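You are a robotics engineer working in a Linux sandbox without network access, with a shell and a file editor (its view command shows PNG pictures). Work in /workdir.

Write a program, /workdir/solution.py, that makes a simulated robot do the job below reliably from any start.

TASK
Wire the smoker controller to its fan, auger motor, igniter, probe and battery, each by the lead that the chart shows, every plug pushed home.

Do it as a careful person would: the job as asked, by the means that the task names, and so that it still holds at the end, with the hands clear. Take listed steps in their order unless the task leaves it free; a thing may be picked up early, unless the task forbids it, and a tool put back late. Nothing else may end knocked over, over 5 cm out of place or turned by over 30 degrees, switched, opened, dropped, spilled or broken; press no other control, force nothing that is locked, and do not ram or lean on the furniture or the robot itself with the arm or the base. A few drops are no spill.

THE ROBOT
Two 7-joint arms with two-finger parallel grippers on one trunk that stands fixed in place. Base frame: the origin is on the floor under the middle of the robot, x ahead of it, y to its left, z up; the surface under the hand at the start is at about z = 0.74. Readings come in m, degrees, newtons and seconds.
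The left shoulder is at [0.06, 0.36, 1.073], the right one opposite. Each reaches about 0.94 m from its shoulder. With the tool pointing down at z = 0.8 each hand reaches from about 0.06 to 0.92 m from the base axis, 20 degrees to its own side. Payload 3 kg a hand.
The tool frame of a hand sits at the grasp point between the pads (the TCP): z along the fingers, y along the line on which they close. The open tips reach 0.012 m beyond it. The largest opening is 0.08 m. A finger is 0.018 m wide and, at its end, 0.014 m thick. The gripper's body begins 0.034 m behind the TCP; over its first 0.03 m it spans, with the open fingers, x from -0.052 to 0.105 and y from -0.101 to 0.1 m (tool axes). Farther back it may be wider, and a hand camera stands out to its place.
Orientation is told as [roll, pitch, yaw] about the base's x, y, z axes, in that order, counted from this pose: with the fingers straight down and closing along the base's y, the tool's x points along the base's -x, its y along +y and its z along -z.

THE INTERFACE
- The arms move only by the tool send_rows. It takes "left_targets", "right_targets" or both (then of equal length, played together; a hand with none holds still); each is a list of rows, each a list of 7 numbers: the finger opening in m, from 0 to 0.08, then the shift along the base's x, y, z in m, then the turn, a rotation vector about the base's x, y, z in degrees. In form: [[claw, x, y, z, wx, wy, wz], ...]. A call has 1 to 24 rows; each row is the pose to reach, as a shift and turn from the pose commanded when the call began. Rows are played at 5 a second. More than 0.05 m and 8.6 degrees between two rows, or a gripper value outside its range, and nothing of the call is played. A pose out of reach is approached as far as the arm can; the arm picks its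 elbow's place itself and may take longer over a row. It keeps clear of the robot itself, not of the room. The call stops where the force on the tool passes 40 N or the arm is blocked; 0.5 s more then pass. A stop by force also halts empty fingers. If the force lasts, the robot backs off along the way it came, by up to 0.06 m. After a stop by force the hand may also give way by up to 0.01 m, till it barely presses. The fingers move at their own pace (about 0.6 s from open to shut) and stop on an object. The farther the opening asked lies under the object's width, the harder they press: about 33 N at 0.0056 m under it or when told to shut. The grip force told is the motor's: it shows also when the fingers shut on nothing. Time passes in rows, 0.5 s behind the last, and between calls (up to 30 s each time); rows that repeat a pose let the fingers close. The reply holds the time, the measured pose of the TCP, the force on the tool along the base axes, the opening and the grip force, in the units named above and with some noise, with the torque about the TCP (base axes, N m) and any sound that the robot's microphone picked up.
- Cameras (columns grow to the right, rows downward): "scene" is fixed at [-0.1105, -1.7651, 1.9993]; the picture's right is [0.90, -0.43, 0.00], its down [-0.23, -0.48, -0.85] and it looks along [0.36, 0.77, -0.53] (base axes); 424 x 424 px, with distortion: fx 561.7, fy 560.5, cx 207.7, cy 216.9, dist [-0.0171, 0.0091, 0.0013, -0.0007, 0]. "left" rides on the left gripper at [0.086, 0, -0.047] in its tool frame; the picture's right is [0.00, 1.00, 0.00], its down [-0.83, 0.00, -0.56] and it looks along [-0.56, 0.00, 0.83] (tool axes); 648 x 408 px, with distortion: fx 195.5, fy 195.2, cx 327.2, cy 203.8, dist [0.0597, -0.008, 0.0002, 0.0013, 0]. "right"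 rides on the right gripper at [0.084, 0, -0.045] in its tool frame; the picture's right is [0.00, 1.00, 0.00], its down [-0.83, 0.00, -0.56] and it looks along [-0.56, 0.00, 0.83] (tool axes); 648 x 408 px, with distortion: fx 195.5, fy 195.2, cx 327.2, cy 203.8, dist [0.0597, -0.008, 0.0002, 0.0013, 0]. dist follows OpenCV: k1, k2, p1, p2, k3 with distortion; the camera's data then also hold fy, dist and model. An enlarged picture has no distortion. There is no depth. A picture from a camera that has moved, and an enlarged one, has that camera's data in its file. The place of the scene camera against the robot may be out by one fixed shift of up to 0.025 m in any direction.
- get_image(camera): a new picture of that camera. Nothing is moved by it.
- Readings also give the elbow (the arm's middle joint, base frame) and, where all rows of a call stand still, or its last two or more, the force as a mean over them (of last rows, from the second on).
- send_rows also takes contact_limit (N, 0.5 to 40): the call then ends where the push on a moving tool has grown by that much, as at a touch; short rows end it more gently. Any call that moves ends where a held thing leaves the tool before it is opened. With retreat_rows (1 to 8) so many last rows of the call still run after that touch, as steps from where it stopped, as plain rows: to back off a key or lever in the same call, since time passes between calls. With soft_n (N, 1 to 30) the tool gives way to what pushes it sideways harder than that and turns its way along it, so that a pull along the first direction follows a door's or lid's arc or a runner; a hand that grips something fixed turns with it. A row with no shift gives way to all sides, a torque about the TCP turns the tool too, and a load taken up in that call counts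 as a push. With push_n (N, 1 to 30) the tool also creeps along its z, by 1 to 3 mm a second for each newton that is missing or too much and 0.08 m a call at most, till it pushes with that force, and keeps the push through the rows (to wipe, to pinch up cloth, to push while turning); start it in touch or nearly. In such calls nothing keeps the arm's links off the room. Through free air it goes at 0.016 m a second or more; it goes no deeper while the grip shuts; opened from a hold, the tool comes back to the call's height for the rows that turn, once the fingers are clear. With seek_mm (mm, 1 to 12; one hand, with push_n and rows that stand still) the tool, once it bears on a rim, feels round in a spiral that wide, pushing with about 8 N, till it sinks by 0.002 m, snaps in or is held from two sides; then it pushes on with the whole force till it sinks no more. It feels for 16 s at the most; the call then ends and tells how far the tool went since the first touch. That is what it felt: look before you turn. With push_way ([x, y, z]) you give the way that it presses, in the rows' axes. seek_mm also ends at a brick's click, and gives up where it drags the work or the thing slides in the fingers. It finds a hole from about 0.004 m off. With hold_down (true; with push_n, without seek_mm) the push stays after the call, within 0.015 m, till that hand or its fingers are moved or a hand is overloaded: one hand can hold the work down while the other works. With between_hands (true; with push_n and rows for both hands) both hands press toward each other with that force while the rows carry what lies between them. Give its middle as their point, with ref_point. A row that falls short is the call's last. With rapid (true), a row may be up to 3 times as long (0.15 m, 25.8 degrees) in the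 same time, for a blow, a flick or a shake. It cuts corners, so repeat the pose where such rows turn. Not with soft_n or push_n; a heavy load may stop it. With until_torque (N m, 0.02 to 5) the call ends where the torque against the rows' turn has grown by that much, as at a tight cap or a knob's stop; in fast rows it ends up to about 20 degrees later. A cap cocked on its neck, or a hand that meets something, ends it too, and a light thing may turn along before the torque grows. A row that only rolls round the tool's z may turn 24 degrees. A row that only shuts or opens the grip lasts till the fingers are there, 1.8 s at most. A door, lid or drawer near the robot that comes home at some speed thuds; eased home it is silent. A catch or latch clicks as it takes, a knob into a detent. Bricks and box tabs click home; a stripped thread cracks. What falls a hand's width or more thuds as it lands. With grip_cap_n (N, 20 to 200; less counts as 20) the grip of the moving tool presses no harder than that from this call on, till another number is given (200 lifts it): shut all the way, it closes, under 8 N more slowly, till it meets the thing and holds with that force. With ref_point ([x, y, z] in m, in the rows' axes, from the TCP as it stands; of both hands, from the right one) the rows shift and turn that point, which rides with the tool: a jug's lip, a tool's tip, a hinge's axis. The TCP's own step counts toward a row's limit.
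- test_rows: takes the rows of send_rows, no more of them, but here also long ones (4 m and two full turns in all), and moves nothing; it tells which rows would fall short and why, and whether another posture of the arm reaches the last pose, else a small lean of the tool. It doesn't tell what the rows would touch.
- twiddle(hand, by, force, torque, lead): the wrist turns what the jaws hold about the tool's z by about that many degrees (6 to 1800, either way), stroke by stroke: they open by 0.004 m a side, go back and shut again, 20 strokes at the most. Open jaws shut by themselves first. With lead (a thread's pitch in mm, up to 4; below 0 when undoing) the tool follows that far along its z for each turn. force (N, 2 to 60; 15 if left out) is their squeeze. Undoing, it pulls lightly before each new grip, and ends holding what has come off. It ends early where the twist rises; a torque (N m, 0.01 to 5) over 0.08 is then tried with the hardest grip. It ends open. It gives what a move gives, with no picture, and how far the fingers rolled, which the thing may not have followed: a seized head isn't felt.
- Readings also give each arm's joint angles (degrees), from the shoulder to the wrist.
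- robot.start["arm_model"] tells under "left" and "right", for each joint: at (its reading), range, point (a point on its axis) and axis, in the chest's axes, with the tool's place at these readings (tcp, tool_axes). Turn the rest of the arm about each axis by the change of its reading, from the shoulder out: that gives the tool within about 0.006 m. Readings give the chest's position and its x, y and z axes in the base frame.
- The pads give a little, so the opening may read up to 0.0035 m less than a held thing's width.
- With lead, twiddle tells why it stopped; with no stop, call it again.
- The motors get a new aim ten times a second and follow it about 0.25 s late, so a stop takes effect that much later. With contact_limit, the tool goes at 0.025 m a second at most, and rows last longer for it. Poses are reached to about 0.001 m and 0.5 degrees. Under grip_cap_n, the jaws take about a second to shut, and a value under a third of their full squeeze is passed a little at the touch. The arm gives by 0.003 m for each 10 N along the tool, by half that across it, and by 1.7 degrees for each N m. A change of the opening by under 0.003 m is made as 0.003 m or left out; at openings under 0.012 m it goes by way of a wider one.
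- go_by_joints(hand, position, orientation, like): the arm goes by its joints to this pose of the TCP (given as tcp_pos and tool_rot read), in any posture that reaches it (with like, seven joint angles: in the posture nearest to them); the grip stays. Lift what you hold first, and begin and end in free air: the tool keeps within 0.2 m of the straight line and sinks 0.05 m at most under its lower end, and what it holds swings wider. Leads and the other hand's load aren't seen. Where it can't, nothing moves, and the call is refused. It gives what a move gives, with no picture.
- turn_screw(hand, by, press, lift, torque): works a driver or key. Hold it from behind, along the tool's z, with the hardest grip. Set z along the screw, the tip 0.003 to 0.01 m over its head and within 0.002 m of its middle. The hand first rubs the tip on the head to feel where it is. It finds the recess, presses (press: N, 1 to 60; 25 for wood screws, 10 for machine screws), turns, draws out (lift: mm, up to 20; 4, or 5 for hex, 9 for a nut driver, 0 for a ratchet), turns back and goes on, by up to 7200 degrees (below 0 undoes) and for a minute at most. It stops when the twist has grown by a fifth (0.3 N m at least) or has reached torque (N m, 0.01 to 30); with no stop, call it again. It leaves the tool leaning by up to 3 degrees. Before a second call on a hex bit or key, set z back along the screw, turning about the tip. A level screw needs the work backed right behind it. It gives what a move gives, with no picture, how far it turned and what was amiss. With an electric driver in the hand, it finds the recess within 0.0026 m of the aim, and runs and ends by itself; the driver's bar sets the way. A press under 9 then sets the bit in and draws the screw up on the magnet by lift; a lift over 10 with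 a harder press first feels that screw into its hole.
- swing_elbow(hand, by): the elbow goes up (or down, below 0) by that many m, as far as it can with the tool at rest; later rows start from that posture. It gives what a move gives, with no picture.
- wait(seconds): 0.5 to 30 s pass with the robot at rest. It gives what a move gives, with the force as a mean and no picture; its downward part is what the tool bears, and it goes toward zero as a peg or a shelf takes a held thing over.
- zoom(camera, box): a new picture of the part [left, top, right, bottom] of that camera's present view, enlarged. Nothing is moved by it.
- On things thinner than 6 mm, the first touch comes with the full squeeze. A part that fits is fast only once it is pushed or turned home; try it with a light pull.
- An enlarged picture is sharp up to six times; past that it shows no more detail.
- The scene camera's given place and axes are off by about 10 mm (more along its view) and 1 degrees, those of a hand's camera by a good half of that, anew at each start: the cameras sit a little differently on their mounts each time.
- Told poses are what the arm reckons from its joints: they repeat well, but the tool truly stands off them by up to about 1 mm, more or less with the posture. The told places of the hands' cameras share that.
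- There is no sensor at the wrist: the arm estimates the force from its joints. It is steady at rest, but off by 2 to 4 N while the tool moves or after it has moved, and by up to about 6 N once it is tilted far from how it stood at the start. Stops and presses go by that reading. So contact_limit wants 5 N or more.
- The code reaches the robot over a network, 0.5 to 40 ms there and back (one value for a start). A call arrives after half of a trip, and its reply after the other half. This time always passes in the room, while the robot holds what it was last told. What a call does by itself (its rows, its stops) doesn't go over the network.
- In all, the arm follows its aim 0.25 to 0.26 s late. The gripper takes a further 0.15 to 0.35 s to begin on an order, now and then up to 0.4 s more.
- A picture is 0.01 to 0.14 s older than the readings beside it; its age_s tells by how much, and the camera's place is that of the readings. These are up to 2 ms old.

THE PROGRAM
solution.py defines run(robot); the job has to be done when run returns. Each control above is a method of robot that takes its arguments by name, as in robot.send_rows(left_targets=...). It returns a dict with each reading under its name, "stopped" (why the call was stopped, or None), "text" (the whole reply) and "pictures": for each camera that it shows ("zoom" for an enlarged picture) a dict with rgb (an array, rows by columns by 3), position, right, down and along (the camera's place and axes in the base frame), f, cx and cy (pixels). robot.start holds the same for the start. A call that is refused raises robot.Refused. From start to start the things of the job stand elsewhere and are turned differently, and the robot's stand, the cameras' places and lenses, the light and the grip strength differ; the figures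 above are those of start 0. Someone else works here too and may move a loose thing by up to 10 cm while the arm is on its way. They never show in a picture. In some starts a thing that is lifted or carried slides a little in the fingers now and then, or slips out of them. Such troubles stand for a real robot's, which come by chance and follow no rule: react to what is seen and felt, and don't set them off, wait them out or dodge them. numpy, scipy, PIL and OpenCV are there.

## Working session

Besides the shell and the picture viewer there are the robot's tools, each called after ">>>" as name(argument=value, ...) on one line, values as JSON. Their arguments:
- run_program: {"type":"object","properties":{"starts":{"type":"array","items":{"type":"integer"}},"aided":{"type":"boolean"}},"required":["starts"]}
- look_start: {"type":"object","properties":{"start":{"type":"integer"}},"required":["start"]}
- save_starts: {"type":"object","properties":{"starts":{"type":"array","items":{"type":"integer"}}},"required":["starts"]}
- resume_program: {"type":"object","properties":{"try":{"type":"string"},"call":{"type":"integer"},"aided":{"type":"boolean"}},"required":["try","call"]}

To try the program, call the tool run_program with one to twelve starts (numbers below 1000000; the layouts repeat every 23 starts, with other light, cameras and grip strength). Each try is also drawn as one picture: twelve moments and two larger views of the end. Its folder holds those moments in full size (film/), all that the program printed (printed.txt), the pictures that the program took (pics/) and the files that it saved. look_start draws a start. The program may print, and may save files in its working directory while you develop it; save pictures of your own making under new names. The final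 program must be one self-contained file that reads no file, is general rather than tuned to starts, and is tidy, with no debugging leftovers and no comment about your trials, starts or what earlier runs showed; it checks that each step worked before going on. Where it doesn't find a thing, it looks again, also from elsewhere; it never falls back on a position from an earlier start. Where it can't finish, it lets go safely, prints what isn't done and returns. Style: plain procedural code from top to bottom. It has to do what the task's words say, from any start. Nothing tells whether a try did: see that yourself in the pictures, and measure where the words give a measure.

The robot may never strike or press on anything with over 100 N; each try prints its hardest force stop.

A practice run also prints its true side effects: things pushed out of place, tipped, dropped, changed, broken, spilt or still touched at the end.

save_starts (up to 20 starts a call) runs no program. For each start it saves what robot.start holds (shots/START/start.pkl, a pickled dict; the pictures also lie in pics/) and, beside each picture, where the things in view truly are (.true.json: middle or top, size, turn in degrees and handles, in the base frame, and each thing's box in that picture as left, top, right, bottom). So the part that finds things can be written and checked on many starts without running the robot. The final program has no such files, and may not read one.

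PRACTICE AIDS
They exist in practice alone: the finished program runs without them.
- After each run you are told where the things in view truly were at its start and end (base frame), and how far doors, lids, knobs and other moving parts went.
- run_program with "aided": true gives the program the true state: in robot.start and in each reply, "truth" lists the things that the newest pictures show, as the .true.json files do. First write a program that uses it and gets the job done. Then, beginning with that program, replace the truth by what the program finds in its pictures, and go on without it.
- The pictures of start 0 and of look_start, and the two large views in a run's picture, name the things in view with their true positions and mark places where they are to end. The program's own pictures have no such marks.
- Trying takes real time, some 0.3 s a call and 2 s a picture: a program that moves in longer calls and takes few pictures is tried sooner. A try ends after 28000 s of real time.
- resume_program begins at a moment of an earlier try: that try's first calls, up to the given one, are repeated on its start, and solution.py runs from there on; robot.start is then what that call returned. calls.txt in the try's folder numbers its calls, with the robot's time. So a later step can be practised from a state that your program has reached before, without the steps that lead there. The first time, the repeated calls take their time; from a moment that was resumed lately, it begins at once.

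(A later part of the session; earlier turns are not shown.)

```bash
cd /workdir; cat src/a_base.py src/d_table.py
```

```text
"""Wire the smoker controller to its five devices with the leads that the chart names."""

from itertools import combinations, product
from types import SimpleNamespace

import cv2
import numpy as np
from scipy import ndimage, sparse
from scipy.optimize import least_squares, linear_sum_assignment
from scipy.sparse.csgraph import connected_components, dijkstra
from scipy.spatial import cKDTree
from scipy.spatial.transform import Rotation

PORTS = ("FAN", "AUGER", "IGNITER", "PROBE", "POWER")
HANDS = ("left", "right")
SIDE = {"left": 1.0, "right": -1.0}
UP = np.array([0.0, 0.0, 1.0])
TOOL_DOWN = np.diag([-1.0, 1.0, -1.0])
ROW_TURN = 8.3
FAST, STEADY, SLOW, CREEP = 0.045, 0.025, 0.012, 0.005  # m for each row
PUSH = 22.0  # N on a plug

# Sizes of the things, in m.
TABLE_GUESS = 0.74
SOCKET_HEIGHT = 0.046
SOCKET_PITCH = 0.042
HOLE_RADIUS, RING_RADIUS = 0.0033, 0.0083
BOARD_EDGE = 0.012
PLUG_RADIUS, PLUG_LENGTH = 0.0065, 0.0265
PIN_IN = -0.0065  # this close to home, a plug's pin is past the rim of the hole
LEG = 0.225  # from a plug's middle to the bend halfway along its lead

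# How a plug is held: the lean of the hand, and the TCP's place behind and above the plug's middle.
LEAN = 24.0
GRIP_BACK, GRIP_UP = 0.011, 0.0085
PLUG_OPENING = 0.022
PINCH_BACK = -0.002
# Heights of the TCP over the table: with the fingertips on it, while carrying, and clear of everything.
TOUCH, CARRY, HOVER = 0.015, 0.085, 0.18


class CannotFinish(Exception):
    """The job cannot be taken any further."""


# ---------------------------------------------------------------- geometry

def unit(v):
    return v / np.linalg.norm(v, axis=-1, keepdims=True)


def wrap(degrees):
    return (degrees + 180.0) % 360.0 - 180.0


def direction(heading, tilt=0.0):
    h, t = np.broadcast_arrays(np.radians(heading), np.radians(tilt))
    return np.stack([np.cos(h) * np.cos(t), np.sin(h) * np.cos(t), np.sin(t)], axis=-1)


def heading_of(v):
    return np.degrees(np.arctan2(v[..., 1], v[..., 0]))


def tool_axes(heading, lean, roll=0.0):
    """Fingers down, leaning towards the heading, the camera on the side facing away from it."""
    angles = np.stack(np.broadcast_arrays(heading, roll, -lean), axis=-1)
    return Rotation.from_euler("ZXY", angles, degrees=True).as_matrix() @ TOOL_DOWN


def pose(position, heading, lean=LEAN, roll=0.0):
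    """One pose, or an array of them, as position, heading, lean and roll."""
    return np.stack(np.broadcast_arrays(*np.transpose(position), heading, lean, roll), axis=-1).astype(float)


def shifted(start, shift):
    return start + np.concatenate([shift, np.zeros_like(shift)], axis=-1)


def turn_between(start, end):
    return Rotation.from_matrix(end @ start.T).as_rotvec(degrees=True)


# ---------------------------------------------------------------- moving

def listen(job, reply):
    """Keep the sounds that a reply of the robot tells of."""
    job.heard += " ".join(line for line in reply["text"].splitlines() if line.startswith("heard"))
    return reply


def measured_pose(job, hand):
    """Position, heading, lean and roll of a tool; the heading is counted on past half a turn."""
    turn = Rotation.from_euler("xyz", job.reading[hand + "_tool_rot"], degrees=True)
    heading, roll, pitch = turn.as_euler("ZXY", degrees=True)
    known = job.aim[hand][3] if hand in job.aim else 0.0
    return pose(job.reading[hand + "_tcp_pos"], known + wrap(heading - known), -pitch, roll)


def force_on(job, hand):
    return np.array(job.reading[hand + "_wrist_force"])


def steps_through(start, waypoints, speed):
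    """Poses through the waypoints, no farther apart than a row may be."""
    steps = []
    for end in waypoints:
        turn = np.linalg.norm(end[3:] - start[3:]) * 1.03
        count = max(np.linalg.norm(end[:3] - start[:3]) / speed, turn / ROW_TURN, 1.0)
        count = int(np.ceil(count - 1e-6))
        steps += [start + (end - start) * (k + 1) / count for k in range(count)]
        start = end
    return steps


def rows_for(start, steps, opening):
    axes = tool_axes(*start[3:])
    return [[float(opening), *(step[:3] - start[:3]).tolist(),
             *turn_between(axes, tool_axes(*step[3:])).tolist()] for step in steps]


def play(job, steps, **options):
    """Send one call's worth of poses for each named hand. Tells whether nothing stopped them."""
    rows = {hand + "_targets": rows_for(job.aim[hand], poses, job.opening[hand]) for hand, poses in steps.items()}
    job.reading = listen(job, job.robot.send_rows(**rows, **options))
    stopped = job.reading["stopped"]
    job.aim.update({hand: measured_pose(job, hand) if stopped else poses[-1] for hand, poses in steps.items()})
    return not stopped


def move(job, paths, speed=FAST, settle=0, **options):
    """Take each named hand through its waypoints, all at once. Tells whether they arrived."""
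    steps = {hand: steps_through(job.aim[hand], path, speed) for hand, path in paths.items()}
    count = max(len(s) for s in steps.values()) + settle
    steps = {hand: s + [s[-1]] * (count - len(s)) for hand, s in steps.items()}
    for first in range(0, count, 22):
        arrived = play(job, {hand: s[first:first + 22] for hand, s in steps.items()}, **options)
        for hand in HANDS:
            now = measured_pose(job, hand)
            gap = np.abs(now - job.aim[hand])
            if (gap[:3].max() > 0.004 or gap[3:].max() > 2.0) and np.linalg.norm(force_on(job, hand)) < 8:
                job.aim[hand] = now
                arrived = arrived and hand not in paths
        if not arrived:
            return False
    return True


def set_fingers(job, hand, opening):
    """Open or shut the fingers where the hand stands, and tell how far apart they end."""
    job.opening[hand] = opening
    play(job, {hand: [job.aim[hand]] * 2})
    return job.reading[hand + "_width"]


# ---------------------------------------------------------------- cameras

def camera_axes(picture):
    return Rotation.from_matrix(np.column_stack([picture[k] for k in ("right", "down", "along")])).as_matrix()


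def read_mount(start, hand):
    """The told place of a hand's camera in its tool frame, and its lens."""
    picture = start["pictures"][hand]
    tool = Rotation.from_euler("xyz", start[hand + "_tool_rot"], degrees=True).as_matrix() @ TOOL_DOWN
    return SimpleNamespace(origin=tool.T @ (np.array(picture["position"]) - start[hand + "_tcp_pos"]),
                           axes=tool.T @ camera_axes(picture), lens=picture, error=np.zeros(6))


def place_camera(view, error):
    """Set a view's camera to its told place, corrected by the error of the mount."""
    view.origin = view.told_origin + view.told_axes @ error[:3]
    view.axes = view.told_axes @ Rotation.from_rotvec(error[3:]).as_matrix()


def zoom_box(job, hand, points):
    """The part of a hand camera's present picture that holds the points."""
    mount, now = job.mount[hand], measured_pose(job, hand)
    lens, tool = mount.lens, tool_axes(*now[3:])
    camera = SimpleNamespace(told_origin=now[:3] + tool @ mount.origin, told_axes=tool @ mount.axes)
    place_camera(camera, mount.error)
    seen = (points - camera.origin) @ camera.axes
    flat = seen[:, :2] / np.maximum(seen[:, 2:], 0.01)
    square = np.minimum((flat ** 2).sum(axis=1, keepdims=True), 4.0)
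    k1, k2 = lens.get("dist", (0.0, 0.0))[:2]
    pixels = flat * (1 + k1 * square + k2 * square ** 2) * lens["f"] + [lens["cx"], lens["cy"]]
    size = np.array(lens["rgb"].shape[1::-1])
    low = np.clip(np.floor(pixels.min(axis=0)), 0, size - 40)
    high = np.clip(np.ceil(pixels.max(axis=0)), low + 40, size)
    return [int(v) for v in (*low, *high)]


def look(job, hand, points):
    """An enlarged picture of the points from a hand's camera."""
    picture = listen(job, job.robot.zoom(camera=hand, box=zoom_box(job, hand, points)))["pictures"]["zoom"]
    view = SimpleNamespace(hand=hand, rgb=np.asarray(picture["rgb"]), focal=picture["f"],
                           centre=np.array([picture["cx"], picture["cy"]]) - 0.5,
                           told_origin=np.array(picture["position"]), told_axes=camera_axes(picture))
    place_camera(view, job.mount[hand].error)
    return view


def corners(middle, *halves):
    """The corners of the box that reaches from the middle by each half edge, both ways."""
    points = np.array([middle], float)
    for half in halves:
        points = np.vstack([points - half, points + half])
    return points


def project(view, points):
    seen = (points - view.origin) @ view.axes
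    return seen[..., :2] / np.maximum(seen[..., 2:], 1e-3) * view.focal + view.centre


def rays(view, pixels):
    flat = (np.asarray(pixels, float) - view.centre) / view.focal
    return unit(np.concatenate([flat, np.ones_like(flat[..., :1])], axis=-1) @ view.axes.T)


def on_plane(view, pixels, point, normal):
    way = rays(view, pixels)
    return view.origin + way * ((point - view.origin) @ normal / (way @ normal))[..., None]


def resample(view, points, image=None):
    """What a view shows at a grid of points, and where it shows anything."""
    image = view.rgb if image is None else image
    pixels = project(view, points).astype(np.float32)
    inside = ((pixels >= 0) & (pixels <= np.array(image.shape[1::-1]) - 1)).all(axis=-1)
    return cv2.remap(image, pixels[..., 0], pixels[..., 1], cv2.INTER_LINEAR,
                     borderMode=cv2.BORDER_REPLICATE), inside


def grid(corner, across, down, width, height):
    return corner + np.arange(width)[None, :, None] * across + np.arange(height)[:, None, None] * down


# ---------------------------------------------------------------- the leads on the table

def ground_of(image, window):
    """A picture without the things in it that are much narrower than the window."""
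    small = cv2.resize(image, None, fx=1 / 3, fy=1 / 3, interpolation=cv2.INTER_AREA)
    return cv2.resize(cv2.medianBlur(small, window // 6 * 2 + 1), image.shape[1::-1])


def lead_shares(job, image, ground):
    """For each lead, how much of each pixel it covers, judged against the colour of the ground."""
    ratio = (cv2.GaussianBlur(image, (0, 0), 0.7) + 4.0) / (ground + 4.0)
    tint = chroma(ratio)
    cast = ground.reshape(-1, 3).mean(axis=0)
    tints = chroma(np.array(job.colours) / (cast / cast.mean()))
    coloured = np.abs(chroma(np.array(job.colours))) > 0.1
    turns = np.abs(np.angle(tint / tints[:, None, None])) + np.where(coloured, 0, 9)[:, None, None]
    shares = np.abs(tint) / np.abs(tints)[:, None, None] * (turns == turns.min(axis=0)) * (turns < 0.6)
    contrast = np.clip((250 / (ground + 4.0)).mean(axis=-1) - 1, 0.12, 0.45)
    shares[~coloured] = (ratio.mean(axis=-1) - 1.02 - 4 * np.maximum(np.abs(tint) - 0.08, 0)) / contrast
    return np.clip(shares * 1.6 - 0.3, 0, 1).astype(np.float32)


def other_leads(shares, lead):
    return np.delete(shares, lead, axis=0).max(axis=0)


def open_sockets(job, lead):
    return [socket for socket in job.ports[lead] if socket not in job.home]


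def table_grid(job):
    """Points a millimetre apart, just above the free part of the table."""
    near, far, left, right = job.free
    return grid(on_panel(job, near, left, 0.004 - SOCKET_HEIGHT), -job.left * 0.001, -job.inward * 0.001,
                int((left - right) * 1000), int((far - near) * 1000))


def map_value(job, image, points):
    """What a map of the table holds at the points; zero beyond it."""
    out, left, _ = panel_place(job, points)
    return ndimage.map_coordinates(image, [1000 * (out - job.free[0]), 1000 * (job.free[2] - left)], order=1)


def measure_table(job, views):
    """Narrow the free part of the table to where its colour goes on."""
    points = table_grid(job)[::4, ::4]
    alike = np.zeros(points.shape[:2], bool)
    for view in views:
        image, inside = resample(view, points)
        image = cv2.medianBlur(image, 5) + 4.0
        colour = np.median(image[:40][inside[:40]], axis=0)
        alike |= inside & (np.abs(chroma(image / colour)) < 0.055)
    depth = np.argmax(np.cumsum(alike.mean(axis=1) - 0.5))
    sums = np.cumsum(alike[:depth].mean(axis=0) - 0.5)
    near, _, left, _ = job.free
    job.free = (near, near + 0.004 * (depth - 1), left - 0.004 * (np.argmin(sums) + 4), left - 0.004 * (np.argmax(sums) - 4))


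def plug_pattern():
    """Places on and around a plug, along and across it from its middle, and what each counts for."""
    along, across = np.mgrid[-0.032:0.0221:0.002, -0.012:0.0121:0.002].reshape(2, -1)
    half, aside = PLUG_LENGTH / 2, np.abs(across)
    body = (np.abs(along) < half - 0.001) & (aside < PLUG_RADIUS - 0.001)
    tail = (along < -half) & (aside < 0.001)
    front = (along > half + 0.004) & (aside < 0.005)
    around = (aside > PLUG_RADIUS + 0.003) | ((along < -half - 0.004) & (aside > 0.005))
    weights = sum(weight * part / part.sum() for weight, part in ((0.75, body), (0.25, tail), (-0.35, front), (-1.0, around)))
    return (along + 1j * across)[weights != 0], weights[weights != 0]


def find_plugs(job, view, shares, lead, points):
    """A lead's plugs in a map made from one view; other leads may hide parts of them."""
    share, others = shares[lead], other_leads(shares, lead)
    pattern, weights = plug_pattern()
    turns = np.exp(1j * np.radians(np.arange(-180, 180, 6)))
    shifts = np.mgrid[-6:7:1.5, -6:7:1.5].reshape(2, -1).T @ [1, 1j]
    places = shifts[:, None, None] + 1000 * pattern * turns[:, None]
    blob = cv2.GaussianBlur(share + 0.5 * others * (cv2.blur(share, (13, 13)) > 0.35), (0, 0), 5)
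    peaks = np.argwhere((blob > 0.5) & (blob == ndimage.maximum_filter(blob, 13)))
    plugs = []
    for row, column in sorted(peaks, key=lambda peak: -blob[tuple(peak)])[:8]:
        own, hidden = (ndimage.map_coordinates(image, [row - places.real, column - places.imag], order=1)
                       for image in (share, others))
        scores = own @ weights + 0.6 * hidden @ np.maximum(weights, 0)
        best = turns[np.argmax(scores.max(axis=0))]
        likely = np.exp((scores - scores.max()) / 0.03) * ((turns / best).real > 0.8)
        shift, turn = likely.sum(axis=1) @ shifts / likely.sum() / 1000, likely.sum(axis=0) @ turns
        middle = points[row, column] + shift.real * job.inward + shift.imag * job.left
        middle = on_plane(view, project(view, middle), UP * (job.table + PLUG_RADIUS), UP)
        plugs.append(SimpleNamespace(lead=lead, middle=middle, heading=job.ahead + np.angle(turn, deg=True),
                                     score=scores.max()))
    return plugs


def cable_points(share, points):
    """Every second point of a map where a lead's share shows its cable."""
    return points[::2, ::2][cv2.blur(share, (3, 3))[::2, ::2] > 0.38]


def cable_headings(points, places):
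    """The direction, one way or the other, in which a cable of these points runs at the places."""
    flat = points[:, 0] + 1j * points[:, 1]
    return np.array([np.angle(((flat[near] - flat[near].mean()) ** 2).sum(), deg=True) / 2
                     for near in cKDTree(points).query_ball_point(places, 0.012)])


def lead_graph(job, scene, lead):
    """Points on a lead, and the lengths between neighbours; a gap that no other lead fills counts as longer."""
    points = cable_points(scene.shares[lead], table_grid(job))
    if len(points) < 30:
        return points[:0], None
    first, second = cKDTree(points).query_pairs(0.02, output_type="ndarray").T
    steps = points[second] - points[first]
    filled = np.min([map_value(job, scene.shares.max(axis=0), points[first] + part * steps) for part in (0.25, 0.5, 0.75)], axis=0)
    lengths = np.linalg.norm(steps, axis=1)
    lengths = lengths * (1 + 10 * lengths) * np.where(filled > 0.25, 1, 4)
    graph = sparse.csr_matrix((lengths, (first, second)), shape=(len(points),) * 2)
    pieces = connected_components(graph, directed=False)[1]
    kept = np.bincount(pieces)[pieces] >= 30
    return points[kept], graph[kept][:, kept]


def trace_lead(job, scene, lead):
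    """How a loose lead lies: its points, how far along it each is from a plug, and its bend."""
    points, graph = lead_graph(job, scene, lead)
    if len(points) == 0:
        return None
    thickest = points[np.argmax(map_value(job, cv2.GaussianBlur(scene.shares[lead], (0, 0), 6), points))]
    ends = [plug.middle for plug in scene.plugs[lead]] or [thickest]
    gaps, nearest = cKDTree(points).query(ends)
    from_plug = (dijkstra(graph, directed=False, indices=nearest) + gaps[:, None]).min(axis=0)
    points, from_plug = points[np.isfinite(from_plug)], from_plug[np.isfinite(from_plug)]
    off_bend = np.abs(from_plug - (np.clip(from_plug.max(), LEG, 1.1 * LEG) if len(ends) == 2 else LEG))
    return SimpleNamespace(lead=lead, points=points, from_plug=from_plug, off_bend=off_bend,
                           bend=points[np.argmin(off_bend)], middle=points.mean(axis=0))


def lies_on(job, scene, upper, lower):
    """Whether one lead hides a part of another."""
    first, second = cKDTree(lower.points).query_pairs(0.012, output_type="ndarray").T
    between = (lower.points[first] + lower.points[second]) / 2
    on_top = map_value(job, scene.shares[upper.lead] - scene.shares[lower.lead], between) > 0.5
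    return (on_top & (cKDTree(upper.points).query(between)[0] < 0.002)).sum() > 4


def map_table(job, views):
    """For each lead, a map of where it is on the table, its loose plugs and, if both are loose, how it lies."""
    points = table_grid(job)
    nearest = np.full(points.shape[:2], np.inf)
    scene = SimpleNamespace(shares=np.zeros((len(PORTS), *nearest.shape), np.float32), plugs=[[] for _ in PORTS])
    found = []
    for view in views:
        image, inside = resample(view, points)
        columns = np.flatnonzero(inside.any(axis=0))
        part = np.s_[..., columns[0]:columns[-1] + 1]
        image, inside, seen_points = image[:, part[1]], inside[part], points[:, part[1]]
        shares = lead_shares(job, image, ground_of(image, 60)) * inside
        distance = np.where(inside, np.linalg.norm(seen_points - view.origin, axis=2), np.inf)
        scene.shares[part] = np.where(distance < nearest[part], shares, scene.shares[part])
        nearest[part] = np.minimum(nearest[part], distance)
        found += [plug for lead in range(len(PORTS)) if open_sockets(job, lead)
                  for plug in find_plugs(job, view, shares, lead, seen_points)]
    for plug in sorted(found, key=lambda plug: -plug.score):
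        plugs = scene.plugs[plug.lead]
        if (plug.score > 0.6 and len(plugs) < len(open_sockets(job, plug.lead))
                and all(np.linalg.norm(plug.middle - other.middle) > 0.019 for other in plugs)):
            plugs.append(plug)
    scene.lies = [trace_lead(job, scene, lead) if len(open_sockets(job, lead)) == 2 else None for lead in range(len(PORTS))]
    return scene


def look_at_table(job, again=0):
    """Four pictures that cover the table, from both hands above it; each time again from another place."""
    out, left = ((0.09, 0.0), (0.12, 0.05), (0.07, -0.05))[again % 3]
    for _ in range(3):
        if move(job, {hand: [pose(on_panel(job, out, left + 0.24 * side, 0.19), job.ahead, -20)]
                      for hand, side in SIDE.items()}, settle=1):
            break
    return [look(job, hand, corners(on_panel(job, 0.16, aside * side, -SOCKET_HEIGHT), job.left * 0.19, job.inward * 0.16))
            for hand, side in SIDE.items() for aside in (0.13, 0.44)]
```

```bash
cd /workdir; cat src/f_plan.py
```

```text
# ---------------------------------------------------------------- where a hand can go and grip

def hand_points():
    """Points on the outside of a hand, in its tool frame: body, block, camera and fingertips."""
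    body = [(x, y, -0.034) for x in (-0.022, 0.022) for y in np.linspace(-0.102, 0.102, 11)]
    wider = [(x, y, -0.06) for x in (-0.032, 0.032) for y in (-0.102, 0.102)]
    block = [(-0.053, y, -0.046) for y in (-0.016, 0.016)]
    camera = [(x, y, z) for x, z in ((0.088, -0.04), (0.106, -0.06)) for y in (-0.024, 0.0, 0.024)]
    tips = [(x, y, 0.012) for x in (-0.009, 0.009) for y in (-0.034, 0.0, 0.034)]
    return np.array(body + wider + block + camera + tips)


def clearance(job, poses, plugged):
    """How far a hand down at the table stays off the panel and off the plugs in the given sockets."""
    points = poses[:, None, :3] + hand_points() @ tool_axes(*poses[:, 3:].T).transpose(0, 2, 1)
    out, left, up = panel_place(job, points)
    sockets = panel_place(job, job.sockets)[1]
    wall = np.where(up < -0.028, BOARD_EDGE, 0.0)
    for socket in plugged:
        wall[(np.abs(left - sockets[socket]) < 0.022) & (up < 0.018)] = 0.05
    wall[(left > sockets.max() + 0.13) | (left < sockets.min() - 0.13)] = -1.0
    return (out - wall).min(axis=1)


def within_turn(job, hand, poses):
    """The poses with their headings counted the way round that the arm's wrist can turn."""
    middle = heading_of(poses[..., :3] - job.shoulder[hand]) - 12 * SIDE[hand]
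    return pose(poses[..., :3], middle + wrap(poses[..., 3] - middle), poses[..., 4])


def in_reach(job, hand, poses):
    wrist = poses[..., :3] - 0.207 * tool_axes(*poses[..., 3:].T)[..., 2]
    turn = wrap(SIDE[hand] * (poses[..., 3] - heading_of(poses[..., :3] - job.shoulder[hand])) + 12)
    return (np.linalg.norm(wrist - job.shoulder[hand], axis=-1) < 0.795) & (np.abs(turn) < 134)


def grip_poses(job, middles, headings, back=GRIP_BACK):
    """Poses with the fingertips on the table, so far behind each of the middles."""
    places = np.atleast_2d(middles - np.asarray(back)[..., None] * direction(headings))
    return pose(np.c_[places[:, :2], np.full(len(places), job.table + TOUCH)], headings)


def socket_pose(job, socket, out):
    """The pose that holds a plug in line with a socket, so far short of home."""
    return pose(job.sockets[socket] - job.inward * (PLUG_LENGTH / 2 + GRIP_BACK + out) + UP * GRIP_UP, job.ahead)


def hands_for(job, socket):
    """The hands that can push a plug into a socket."""
    return [hand for hand in HANDS if in_reach(job, hand, socket_pose(job, socket, -0.01))]


def covered(job, image, poses, inner, outer, length=0.008):
    """The share of two strips, one on each side of each pose, that a map shows as covered, added up."""
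    along, across = (values.ravel() for values in np.meshgrid(np.linspace(-length, length, 5), np.linspace(inner, outer, 7)))
    ahead, aside = direction(poses[:, 3, None]), direction(poses[:, 3, None] + 90)
    return sum(map_value(job, image, poses[:, None, :3] + along[:, None] * ahead + side * across[:, None] * aside).mean(axis=1)
               for side in (-1, 1))


def clutter(job, scene, lead, poses, opening):
    """About how many cables would come under the fingers, or between them beside the lead."""
    return 4 * (covered(job, scene.shares.max(axis=0), poses, opening / 2, opening / 2 + 0.015)
                + covered(job, other_leads(scene.shares, lead), poses, 0.0, opening / 2))


def tried_before(job, poses):
    """How often a pose close to each of these has been tried for the present lead."""
    tried = np.reshape(job.tried, (-1, 1, 6))
    return ((np.linalg.norm(poses[:, :2] - tried[..., :2], axis=2) < 0.018)
            & (np.abs(wrap(poses[:, 3] - tried[..., 3])) < 40)).sum(axis=0)


def plug_grips(job, scene, plug, socket, room=0.006):
    """The ways to take a plug to a socket, one for each hand that can, with what speaks against each."""
    poses = grip_poses(job, plug.middle, plug.heading)
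    cables = clutter(job, scene, plug.lead, poses, PLUG_OPENING + 0.002)[0]
    if clearance(job, poses, job.home)[0] < room or cables > 2.2:
        return []
    cost = 1.5 * cables + 0.6 * tried_before(job, poses)[0]
    return [SimpleNamespace(hand=hand, lead=plug.lead, socket=socket, place=plug.middle, opening=PLUG_OPENING,
                            pose=within_turn(job, hand, poses[0]), widths=(0.0095, 0.0145),
                            cost=cost + 0.2 * (SIDE[hand] * poses[0, 1] < 0) + 0.3 * job.misses[hand])
            for hand in hands_for(job, socket) if in_reach(job, hand, poses)[0]]


def pinch_costs(job, scene, lead, places, headings):
    """Poses that pinch a cable at the places, with the better opening for each and what speaks against it."""
    poses = grip_poses(job, places, headings, PINCH_BACK)
    own = cv2.blur(scene.shares[lead], (5, 5))
    own /= max(np.percentile(map_value(job, own, places), 70), 0.2)
    openings = np.array([0.02, 0.034])
    costs = np.array([2 * clutter(job, scene, lead, poses, opening) + 20 * (opening - 0.02)
                      + 1.2 * covered(job, own, poses, 0.004, opening / 2) for opening in openings])
    rest = 0.8 * tried_before(job, poses) + 0.5 * np.maximum(1 - map_value(job, own, places), 0)
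    rest[clearance(job, poses, job.home) < 0.006] = np.inf
    return poses, openings[costs.argmin(axis=0)], costs.min(axis=0) + rest


def cable_grips(job, scene, lie, off_bend):
    """For each hand and either way round, the best pinch along a lead's cable, about so far from its bend."""
    usable = np.flatnonzero(lie.from_plug > 0.035)[::2]
    if len(usable) == 0:
        return []
    turns = np.array([0.0, -12.0, 12.0, 180.0, 168.0, 192.0])
    headings = (cable_headings(lie.points, lie.points[usable])[:, None] + turns).ravel()
    chosen = np.repeat(usable, len(turns))
    poses, openings, costs = pinch_costs(job, scene, lie.lead, lie.points[chosen], headings)
    costs += 14 * np.abs(lie.off_bend[chosen] - off_bend) + np.tile([0.0, 0.08, 0.08], 2 * len(usable))
    inwards = direction(headings) @ job.inward > 0
    grips = []
    for hand, half in product(HANDS, (inwards, ~inwards)):
        possible = np.where(half & in_reach(job, hand, poses), costs + 0.2 * (SIDE[hand] * poses[:, 1] < 0), np.inf)
        best = np.argmin(possible)
        if np.isfinite(possible[best]):
            grips.append(SimpleNamespace(hand=hand, lead=lie.lead, place=lie.points[chosen[best]], opening=openings[best],
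                                         pose=within_turn(job, hand, poses[best]), cost=possible[best] + 0.2 * ~inwards[best],
                                         hang=LEG + max(LEG - lie.from_plug[chosen[best]], 0.0)))
    return grips


# ---------------------------------------------------------------- where a lead is to lie

def edge_margin(job, points):
    """How far the outermost of the points is from the table's edges."""
    out, left, _ = panel_place(job, points)
    return np.min([job.free[1] - out, job.free[2] - left, left - job.free[3]], axis=0).min(axis=-1)


def in_front_of(job, lead, points):
    """From zero to one, how much points lie where a lead is to hang between its sockets."""
    left = panel_place(job, points)[1]
    first, last = np.sort(panel_place(job, job.sockets[job.ports[lead]])[1])
    return np.clip(np.minimum(left - first, last - left) / 0.02 + 2, 0, 1)


def socket_on(job, lead, side):
    """The left or the right one of a lead's sockets."""
    return max(job.ports[lead], key=lambda socket: side * job.sockets[socket] @ job.left)


def ready_line(job):
    """How far from the panel a lead lies ready: a hand fits beside the panel, and the edge is not too near."""
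    return min(0.198, job.free[1] - 0.066)


def taking_costs(job, scene, lead, middles, headings, socket):
    """What speaks against a plug lying so, if it is to be taken to a socket next."""
    poses = grip_poses(job, middles, headings)
    reached = np.any([in_reach(job, hand, shifted(poses, -0.02 * SIDE[hand] * job.left))
                      for hand in hands_for(job, socket)], axis=0)
    others = cv2.blur(other_leads(scene.shares, lead), (9, 9))
    return 2.5 * ~reached + 5 * covered(job, others, poses, 0.0, 0.035, 0.03)


def ready_costs(job, scene, lead, bends, pointings):
    """What speaks against a lead lying so just before it is wired: its first socket should face its middle."""
    costs = 40 * np.abs(panel_place(job, bends)[0] - ready_line(job)) + 0.06 * np.abs(np.abs(wrap(pointings - job.ahead)) - 90)
    for side in (-1, 1):
        mine = np.sign(direction(pointings) @ job.left) == side
        first = job.sockets[socket_on(job, lead, -side)]
        costs[mine] += 12 * np.maximum(np.abs((bends[mine] - first) @ job.left + 0.12 * side) - 0.025, 0)
        for leg in (-1, 1):
            middles = bends[mine] + 0.21 * direction(pointings[mine]) + 0.022 * leg * direction(pointings[mine] + 90)
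            costs[mine] += 0.7 * taking_costs(job, scene, lead, middles, pointings[mine], socket_on(job, lead, leg))
    return costs


def waiting_costs(job, lead, points):
    """What speaks against a lead's points lying so while the leads before it are wired."""
    costs = 0.6 * np.abs((points.mean(axis=1) - job.sockets[job.ports[lead]].mean(axis=0)) @ job.left)
    for earlier in range(len(PORTS)):
        inside = in_front_of(job, earlier, points)
        costs += (6 if earlier == job.lead else 0.8 * (earlier < lead)) * (inside.mean(axis=1) + 0.3 * inside[:, 0])
    return costs


def plan_laying(job, scene, grip):
    """Add to a grip on a loose lead where to lay that lead down, and what speaks against that."""
    lie, present = scene.lies[grip.lead], grip.lead == job.lead
    out, aside, pointings = (values.ravel() for values in np.meshgrid(
        np.arange(ready_line(job), 0.06, -0.015), np.arange(job.free[3] + 0.04, job.free[2] - 0.04, 0.02),
        job.ahead + np.outer([-1, 1], np.arange(60, 121, 15))))
    bends = on_panel(job, out, aside, -SOCKET_HEIGHT)
    along = np.r_[0, np.repeat(np.linspace(0.02, grip.hang, 8), 2)][:, None]
    across = np.r_[0, np.tile([-0.022, 0.022], 8)][:, None]
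    points = bends[:, None] + along * direction(pointings)[:, None] + across * direction(pointings + 90)[:, None]
    crowd = other_leads(scene.shares, grip.lead) + (0 if present else 2 * scene.shares[job.lead])
    others = map_value(job, cv2.GaussianBlur(crowd, (0, 0), 12), points)
    costs = (np.clip((0.055 - edge_margin(job, points)) / 0.025, 0, 4) ** 2 + 3 * others[:, 0]
             + (8 if present else 14) * others.mean(axis=1)
             + np.clip((0.05 - panel_place(job, points)[0].min(axis=1)) / 0.02, 0, 3) ** 2)
    for other in scene.lies:
        if other and other is not lie:
            costs += np.clip(2.5 - np.linalg.norm(points - other.bend, axis=2).min(axis=1) / 0.02, 0, 1.5)
    costs += ready_costs(job, scene, grip.lead, bends, pointings) if present else waiting_costs(job, grip.lead, points)
    poses = grip_poses(job, bends, grip.pose[3] + pointings - heading_of(lie.middle - grip.place), PINCH_BACK)
    starts = shifted(poses, grip.hang * direction(pointings))
    allowed = in_reach(job, grip.hand, poses) & in_reach(job, grip.hand, starts) & (clearance(job, poses, job.home) > 0.02)
    costs += 0.002 * np.abs(within_turn(job, grip.hand, poses)[:, 3] - grip.pose[3])
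    costs += 0.4 * tried_before(job, pose(bends, pointings))
    best = np.argmin(np.where(allowed, costs, np.inf))
    grip.goal, grip.pointing = within_turn(job, grip.hand, poses[best]), pointings[best]
    grip.cost += costs[best] if allowed[best] else np.inf
    return grip


def lifting_grip(job, scene, lie):
    """The best way to move a loose lead: by its bend, where it cannot hook on to anything. None if there is none."""
    off_bend = (0.0, 0.0, 0.03, 0.015)[job.moves[lie.lead] % 4] if lie.lead == job.lead else 0.0
    grips = [plan_laying(job, scene, grip) for grip in cable_grips(job, scene, lie, off_bend)]
    return min((grip for grip in grips if np.isfinite(grip.cost)), key=lambda grip: grip.cost, default=None)


def legs_meet(lie, plugs):
    """Whether the two legs of a lead touch or cross between its plugs and its bend."""
    span = np.mean([plug.middle for plug in plugs], axis=0) - lie.bend
    along, across = ((lie.points - lie.bend) @ direction(heading_of(span) + turn) for turn in (0, 90))
    slices = [across[np.abs(along - place) < 0.004] for place in np.arange(0.04, np.linalg.norm(span) - 0.035, 0.008)]
    return any(len(part) and np.ptp(part) < 0.011 for part in slices)


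def plugging_grip(job, scene):
    """The best way to take the present lead's next plug to its socket, or None.

    A lead stays free of loops if it lies along the panel, the plug nearer to the panel goes first, into the socket
    on the side of the bend, and each plug is turned to the panel the short way.
    """
    plugs, sockets, lie = scene.plugs[job.lead], open_sockets(job, job.lead), scene.lies[job.lead]
    if len(plugs) < len(sockets) or (len(sockets) == 2 and lie is None):
        return None
    if len(sockets) == 1:
        plug, socket, misfit = plugs[0], sockets[0], 0.0
        side = 1 if socket == socket_on(job, job.lead, 1) else -1
    else:
        pointing = heading_of(plugs[0].middle + plugs[1].middle - 2 * lie.bend)
        side = 1 if direction(pointing) @ job.left > 0 else -1
        plug = max(plugs, key=lambda plug: plug.middle @ direction(pointing - 90 * side))
        socket = socket_on(job, job.lead, -side)
        misfit = (20 * max(abs((job.sockets[socket] - lie.bend) @ job.left * side - 0.12) - 0.05, 0)
                  + 20 * max(0.15 - panel_place(job, lie.bend)[0], 0)
                  + 0.04 * max(abs(wrap(pointing - job.ahead - 90 * side)) - 15, 0) + 1.6 * legs_meet(lie, plugs)
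                  + 1.0 * any(other and other is not lie and lies_on(job, scene, other, lie) for other in scene.lies))
    grips = [grip for grip in plug_grips(job, scene, plug, socket) if -45 < (grip.pose[3] - job.ahead) * side < 170]
    for grip in grips:
        grip.cost += misfit
    return min(grips, key=lambda grip: grip.cost, default=None)


def resting_pose(job, scene, grip):
    """A free place, close to where a plug was taken, to lay it down again."""
    out, left = (values.ravel() for values in np.meshgrid(np.arange(-0.015, 0.031, 0.015), np.arange(-0.03, 0.031, 0.015)))
    middles = on_panel(job, ready_line(job) + out - 0.008, panel_place(job, grip.place)[1] + left, -SOCKET_HEIGHT)
    headings = np.full(len(middles), grip.pose[3])
    poses = grip_poses(job, middles, headings)
    costs = (taking_costs(job, scene, grip.lead, middles, headings, grip.socket)
             + 4 * np.linalg.norm(middles - grip.place, axis=1) + 100 * ~in_reach(job, grip.hand, poses))
    return poses[np.argmin(costs)]
```

```bash
cd /workdir; cat src/g_act.py src/z_run.py
```

```text
# ---------------------------------------------------------------- taking and putting down

def at_height(job, start, height):
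    return shifted(start, UP * (job.table + height - start[2]))


def parked(job, hand):
    return pose([0.55, 0.55 * SIDE[hand], job.table + 0.3], 0, 0)


def hover_over(job, hand, target):
    """Bring a hand high over a pose, with the other one out of its way."""
    other, goal = HANDS[hand == "left"], at_height(job, target, HOVER)
    return move(job, {hand: [goal], other: [parked(job, other)]}, settle=1) or move(job, {hand: [goal]}, settle=1)


def rise(job, hand):
    """Let go and lift the hand clear of everything."""
    set_fingers(job, hand, max(job.opening[hand], PLUG_OPENING + 0.002))
    start = job.aim[hand]
    back = -job.inward * np.clip(0.06 - panel_place(job, start[:3])[0], 0, 0.04)
    top = at_height(job, shifted(start, back), max(HOVER, start[2] - job.table))
    move(job, {hand: [shifted(start, UP * 0.025 + 0.1 * back), top]}, STEADY)


def touch_down(job, hand, goal, depth):
    """Lower a hand to a pose at the table, ever more slowly. Tells whether nothing stopped it."""
    steps = [job.aim[hand]]
    for height, speed in ((0.045, STEADY), (0.018, SLOW), (0.004, CREEP), (-depth, 0.002)):
        if steps[-1][2] > goal[2] + height:
            steps += steps_through(steps[-1], [shifted(goal, UP * height)], speed)
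    return len(steps) == 1 or move(job, {hand: steps[1:]})


def close_look(job, scene, grip):
    """Renew the map around a grip from the hand above it. Gives the view, and that part of the map."""
    view = look(job, grip.hand, corners(grip.place, job.left * 0.066, job.inward * 0.066))
    points = table_grid(job)
    rows, columns = np.nonzero(np.abs(points - grip.place)[..., :2].max(axis=2) < 0.06)
    part = np.s_[rows.min():rows.max() + 1, columns.min():columns.max() + 1]
    image, inside = resample(view, points[part])
    shares = lead_shares(job, image, ground_of(image, 60)) * inside
    scene.shares[(..., *part)] = np.where(inside, shares, scene.shares[(..., *part)])
    return view, shares, points[part]


def aim_at_plug(job, scene, grip):
    """See exactly how a plug lies and aim the grip at it. Tells whether it is still there to be taken."""
    view, shares, points = close_look(job, scene, grip)
    for plug in sorted(find_plugs(job, view, shares, grip.lead, points), key=lambda plug: -plug.score):
        if plug.score > 0.55 and np.linalg.norm(plug.middle - grip.place) < 0.014:
            for better in plug_grips(job, scene, plug, grip.socket, room=0.002):
                if better.hand == grip.hand and abs(better.pose[3] - grip.pose[3]) < 30:
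                    grip.pose = better.pose
                    return True
    return False


def aim_at_cable(job, scene, grip):
    """See exactly where a cable can be pinched and aim the grip there. Tells whether it is still there to be taken."""
    _, shares, points = close_look(job, scene, grip)
    seen = cable_points(shares[grip.lead], points)
    places = seen[np.linalg.norm(seen - grip.place, axis=1) < 0.022]
    if len(places) == 0 or np.median(cKDTree(scene.lies[grip.lead].points).query(places)[0]) > 0.008:
        return False
    along = wrap(2 * (cable_headings(seen, places) - grip.pose[3])) / 2
    turns, places = (along[:, None] + [0.0, -12.0, 12.0]).ravel(), np.repeat(places, 3, axis=0)
    poses, openings, costs = pinch_costs(job, scene, grip.lead, places, grip.pose[3] + turns)
    costs += 15 * np.linalg.norm(places - grip.place, axis=1) + 0.004 * np.abs(turns) + np.tile([0.0, 0.08, 0.08], len(along))
    costs[~in_reach(job, grip.hand, poses) | (np.abs(turns) > 35)] = np.inf
    best = np.argmin(costs)
    alone = covered(job, other_leads(scene.shares, grip.lead), poses[[best]], 0.0, openings[best] / 2 + 0.004)[0] < 0.04
    grip.pose, grip.widths = poses[best], (0.0008, 0.0085 if alone else 0.0048)
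    grip.goal[3] += turns[best]
    job.opening[grip.hand] = openings[best]
    return np.isfinite(costs[best])


def holding(job, grip):
    return grip.widths[0] < job.reading[grip.hand + "_width"] < grip.widths[1]


def take(job, scene, grip, aim):
    """Carry out a grip and lift it a little. Tells whether the hand holds; if not, it is clear again."""
    hand, planned = grip.hand, grip.pose.copy()
    job.opening[hand] = grip.opening
    if hover_over(job, hand, grip.pose) and aim(job, scene, grip) and touch_down(job, hand, grip.pose, 0.0012):
        set_fingers(job, hand, 0.0)
        if holding(job, grip) and move(job, {hand: [at_height(job, grip.pose, 0.05)]}, STEADY) and holding(job, grip):
            return True
    job.tried.append(planned)
    rise(job, hand)
    return False


def carry(job, grip, waypoints, speed=STEADY, **options):
    """Take what is held through the waypoints, bent off the panel where the hand needs it. Tells whether it still holds."""
    steps = np.array(steps_through(job.aim[grip.hand], waypoints, speed))
    short = np.maximum(0.02 - clearance(job, steps, job.home), 0) * (steps[:, 2] < job.table + HOVER)
    return move(job, {grip.hand: list(shifted(steps, -np.outer(short, job.inward)))}, **options) and holding(job, grip)


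def put_down(job, grip, goal):
    """Lay what is still held at a pose on the table, let go and rise."""
    height = max(job.aim[grip.hand][2] - job.table, CARRY)
    if holding(job, grip) and carry(job, grip, [at_height(job, job.aim[grip.hand], height), at_height(job, goal, height)]):
        touch_down(job, grip.hand, goal, -0.003)
    rise(job, grip.hand)


def move_lead(job, scene, grip):
    """Lift a loose lead until it hangs free, and lay it down with its legs trailing."""
    job.moves[grip.lead] += 1
    if not take(job, scene, grip, aim_at_cable):
        return
    legs, top = grip.hang * direction(grip.pointing), grip.hang + 0.045
    descent = [at_height(job, shifted(grip.goal, legs * along), TOUCH + grip.hang * up)
               for along, up in ((0.92, 0.95), (0.55, 0.68), (0.2, 0.32), (0.0, 0.1))]
    if not carry(job, grip, [at_height(job, grip.pose, top)], contact_limit=12):
        job.tried.append(grip.pose)
        put_down(job, grip, grip.pose)
        return
    if carry(job, grip, [at_height(job, shifted(grip.goal, legs), top)], 0.035) and carry(job, grip, descent):
        touch_down(job, grip.hand, grip.goal, -0.004)
        job.tried.append(pose(grip.goal[:3], grip.pointing))
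        rise(job, grip.hand)
    else:
        put_down(job, grip, grip.goal)


# ---------------------------------------------------------------- the job

def make_room(job, scene):
    """Move one loose lead that is in the way of the present one, or about to fall. Tells whether there was one."""
    present, loose = scene.lies[job.lead], [lie for lie in scene.lies if lie]
    above = {lie.lead: [other.lead for other in loose if other is not lie and lies_on(job, scene, other, lie)] for lie in loose}
    wanted = {lie.lead for lie in loose if lie is not present and edge_margin(job, lie.points) < 0.005}
    if present:
        wanted |= set(above[job.lead]) | {
            lie.lead for lie in loose if lie is not present
            and in_front_of(job, job.lead, lie.points).mean() + in_front_of(job, job.lead, lie.bend) > 0.2}
    wanted = {lead for lead in wanted if job.moves[lead] < 4}
    wanted |= {upper for lead in wanted for upper in above[lead] if job.moves[upper] < 2}
    grips = [grip for grip in (lifting_grip(job, scene, scene.lies[lead]) for lead in wanted) if grip]
    if grips:
        move_lead(job, scene, min(grips, key=lambda grip: grip.cost + 2.5 * len(above[grip.lead]) + job.moves[grip.lead]))
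    return bool(grips)


def advance(job, scene, idle):
    """Plug in one end of the present lead, or else work towards that. Tells whether there was anything to do."""
    grip, lie = plugging_grip(job, scene), scene.lies[job.lead]
    plugged = [socket for socket in job.ports[job.lead] if socket in job.home]
    limit = 3.5 - 0.7 * sum(job.misses.values()) if plugged else 1.0 + 0.5 * job.moves[job.lead] + idle
    if grip and grip.cost < limit:
        if take(job, scene, grip, aim_at_plug):
            plug_in(job, scene, grip)
    elif plugged and idle:
        unplug(job, plugged[0])
    else:
        grip = lie and lifting_grip(job, scene, lie)
        if not grip:
            return False
        move_lead(job, scene, grip)
    return True


def wire(job, lead):
    """Connect one port of the controller to its device."""
    job.lead, job.tried, job.moves, job.misses = lead, [], [0] * len(PORTS), dict.fromkeys(HANDS, 0)
    idle = 0
    for _ in range(40):
        scene = map_table(job, look_at_table(job, idle))
        idle = 0 if make_room(job, scene) or advance(job, scene, idle) else idle + 1
        if "pop" in job.heard:
            check_sockets(job)
        if not open_sockets(job, lead):
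            return
        if idle > 5:
            break
    raise CannotFinish(f"the {PORTS[lead]} lead could not be plugged in")


def wire_all(job):
    """Find the sockets, read labels and chart, and wire the ports in their order until no socket is open."""
    find_controller(job)
    job.ports = read_labels(job, calibrate(job))
    job.colours = read_chart(job)
    measure_table(job, look_at_table(job))
    for _ in range(3 * len(PORTS)):
        wire(job, next(lead for lead in range(len(PORTS)) if open_sockets(job, lead)))
        if len(job.home) == len(job.sockets):
            check_sockets(job)
        if len(job.home) == len(job.sockets):
            return
    raise CannotFinish("plugs keep coming out")


def run(robot):
    chest = np.array(robot.start["chest position"])
    job = SimpleNamespace(robot=robot, reading=robot.start, heard="", aim={}, opening=dict.fromkeys(HANDS, 0.08),
                          mount={hand: read_mount(robot.start, hand) for hand in HANDS},
                          shoulder={hand: chest + robot.start["arm_model"][hand]["point"][0] for hand in HANDS},
                          bias=dict.fromkeys(HANDS, np.zeros(3)), free=(BOARD_EDGE, 0.34, 0.7, -0.7), ports=None, home={})
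    job.aim = {hand: measured_pose(job, hand) for hand in HANDS}
    try:
        wire_all(job)
        print("All five leads are plugged in at both ends.")
    except (CannotFinish, robot.Refused) as trouble:
        for hand in HANDS:
            if job.opening[hand] == 0.0:
                rise(job, hand)
        missing = [name for lead, name in enumerate(PORTS) if job.ports is None or open_sockets(job, lead)]
        print(f"Not done: {', '.join(missing)} ({trouble}).")
```

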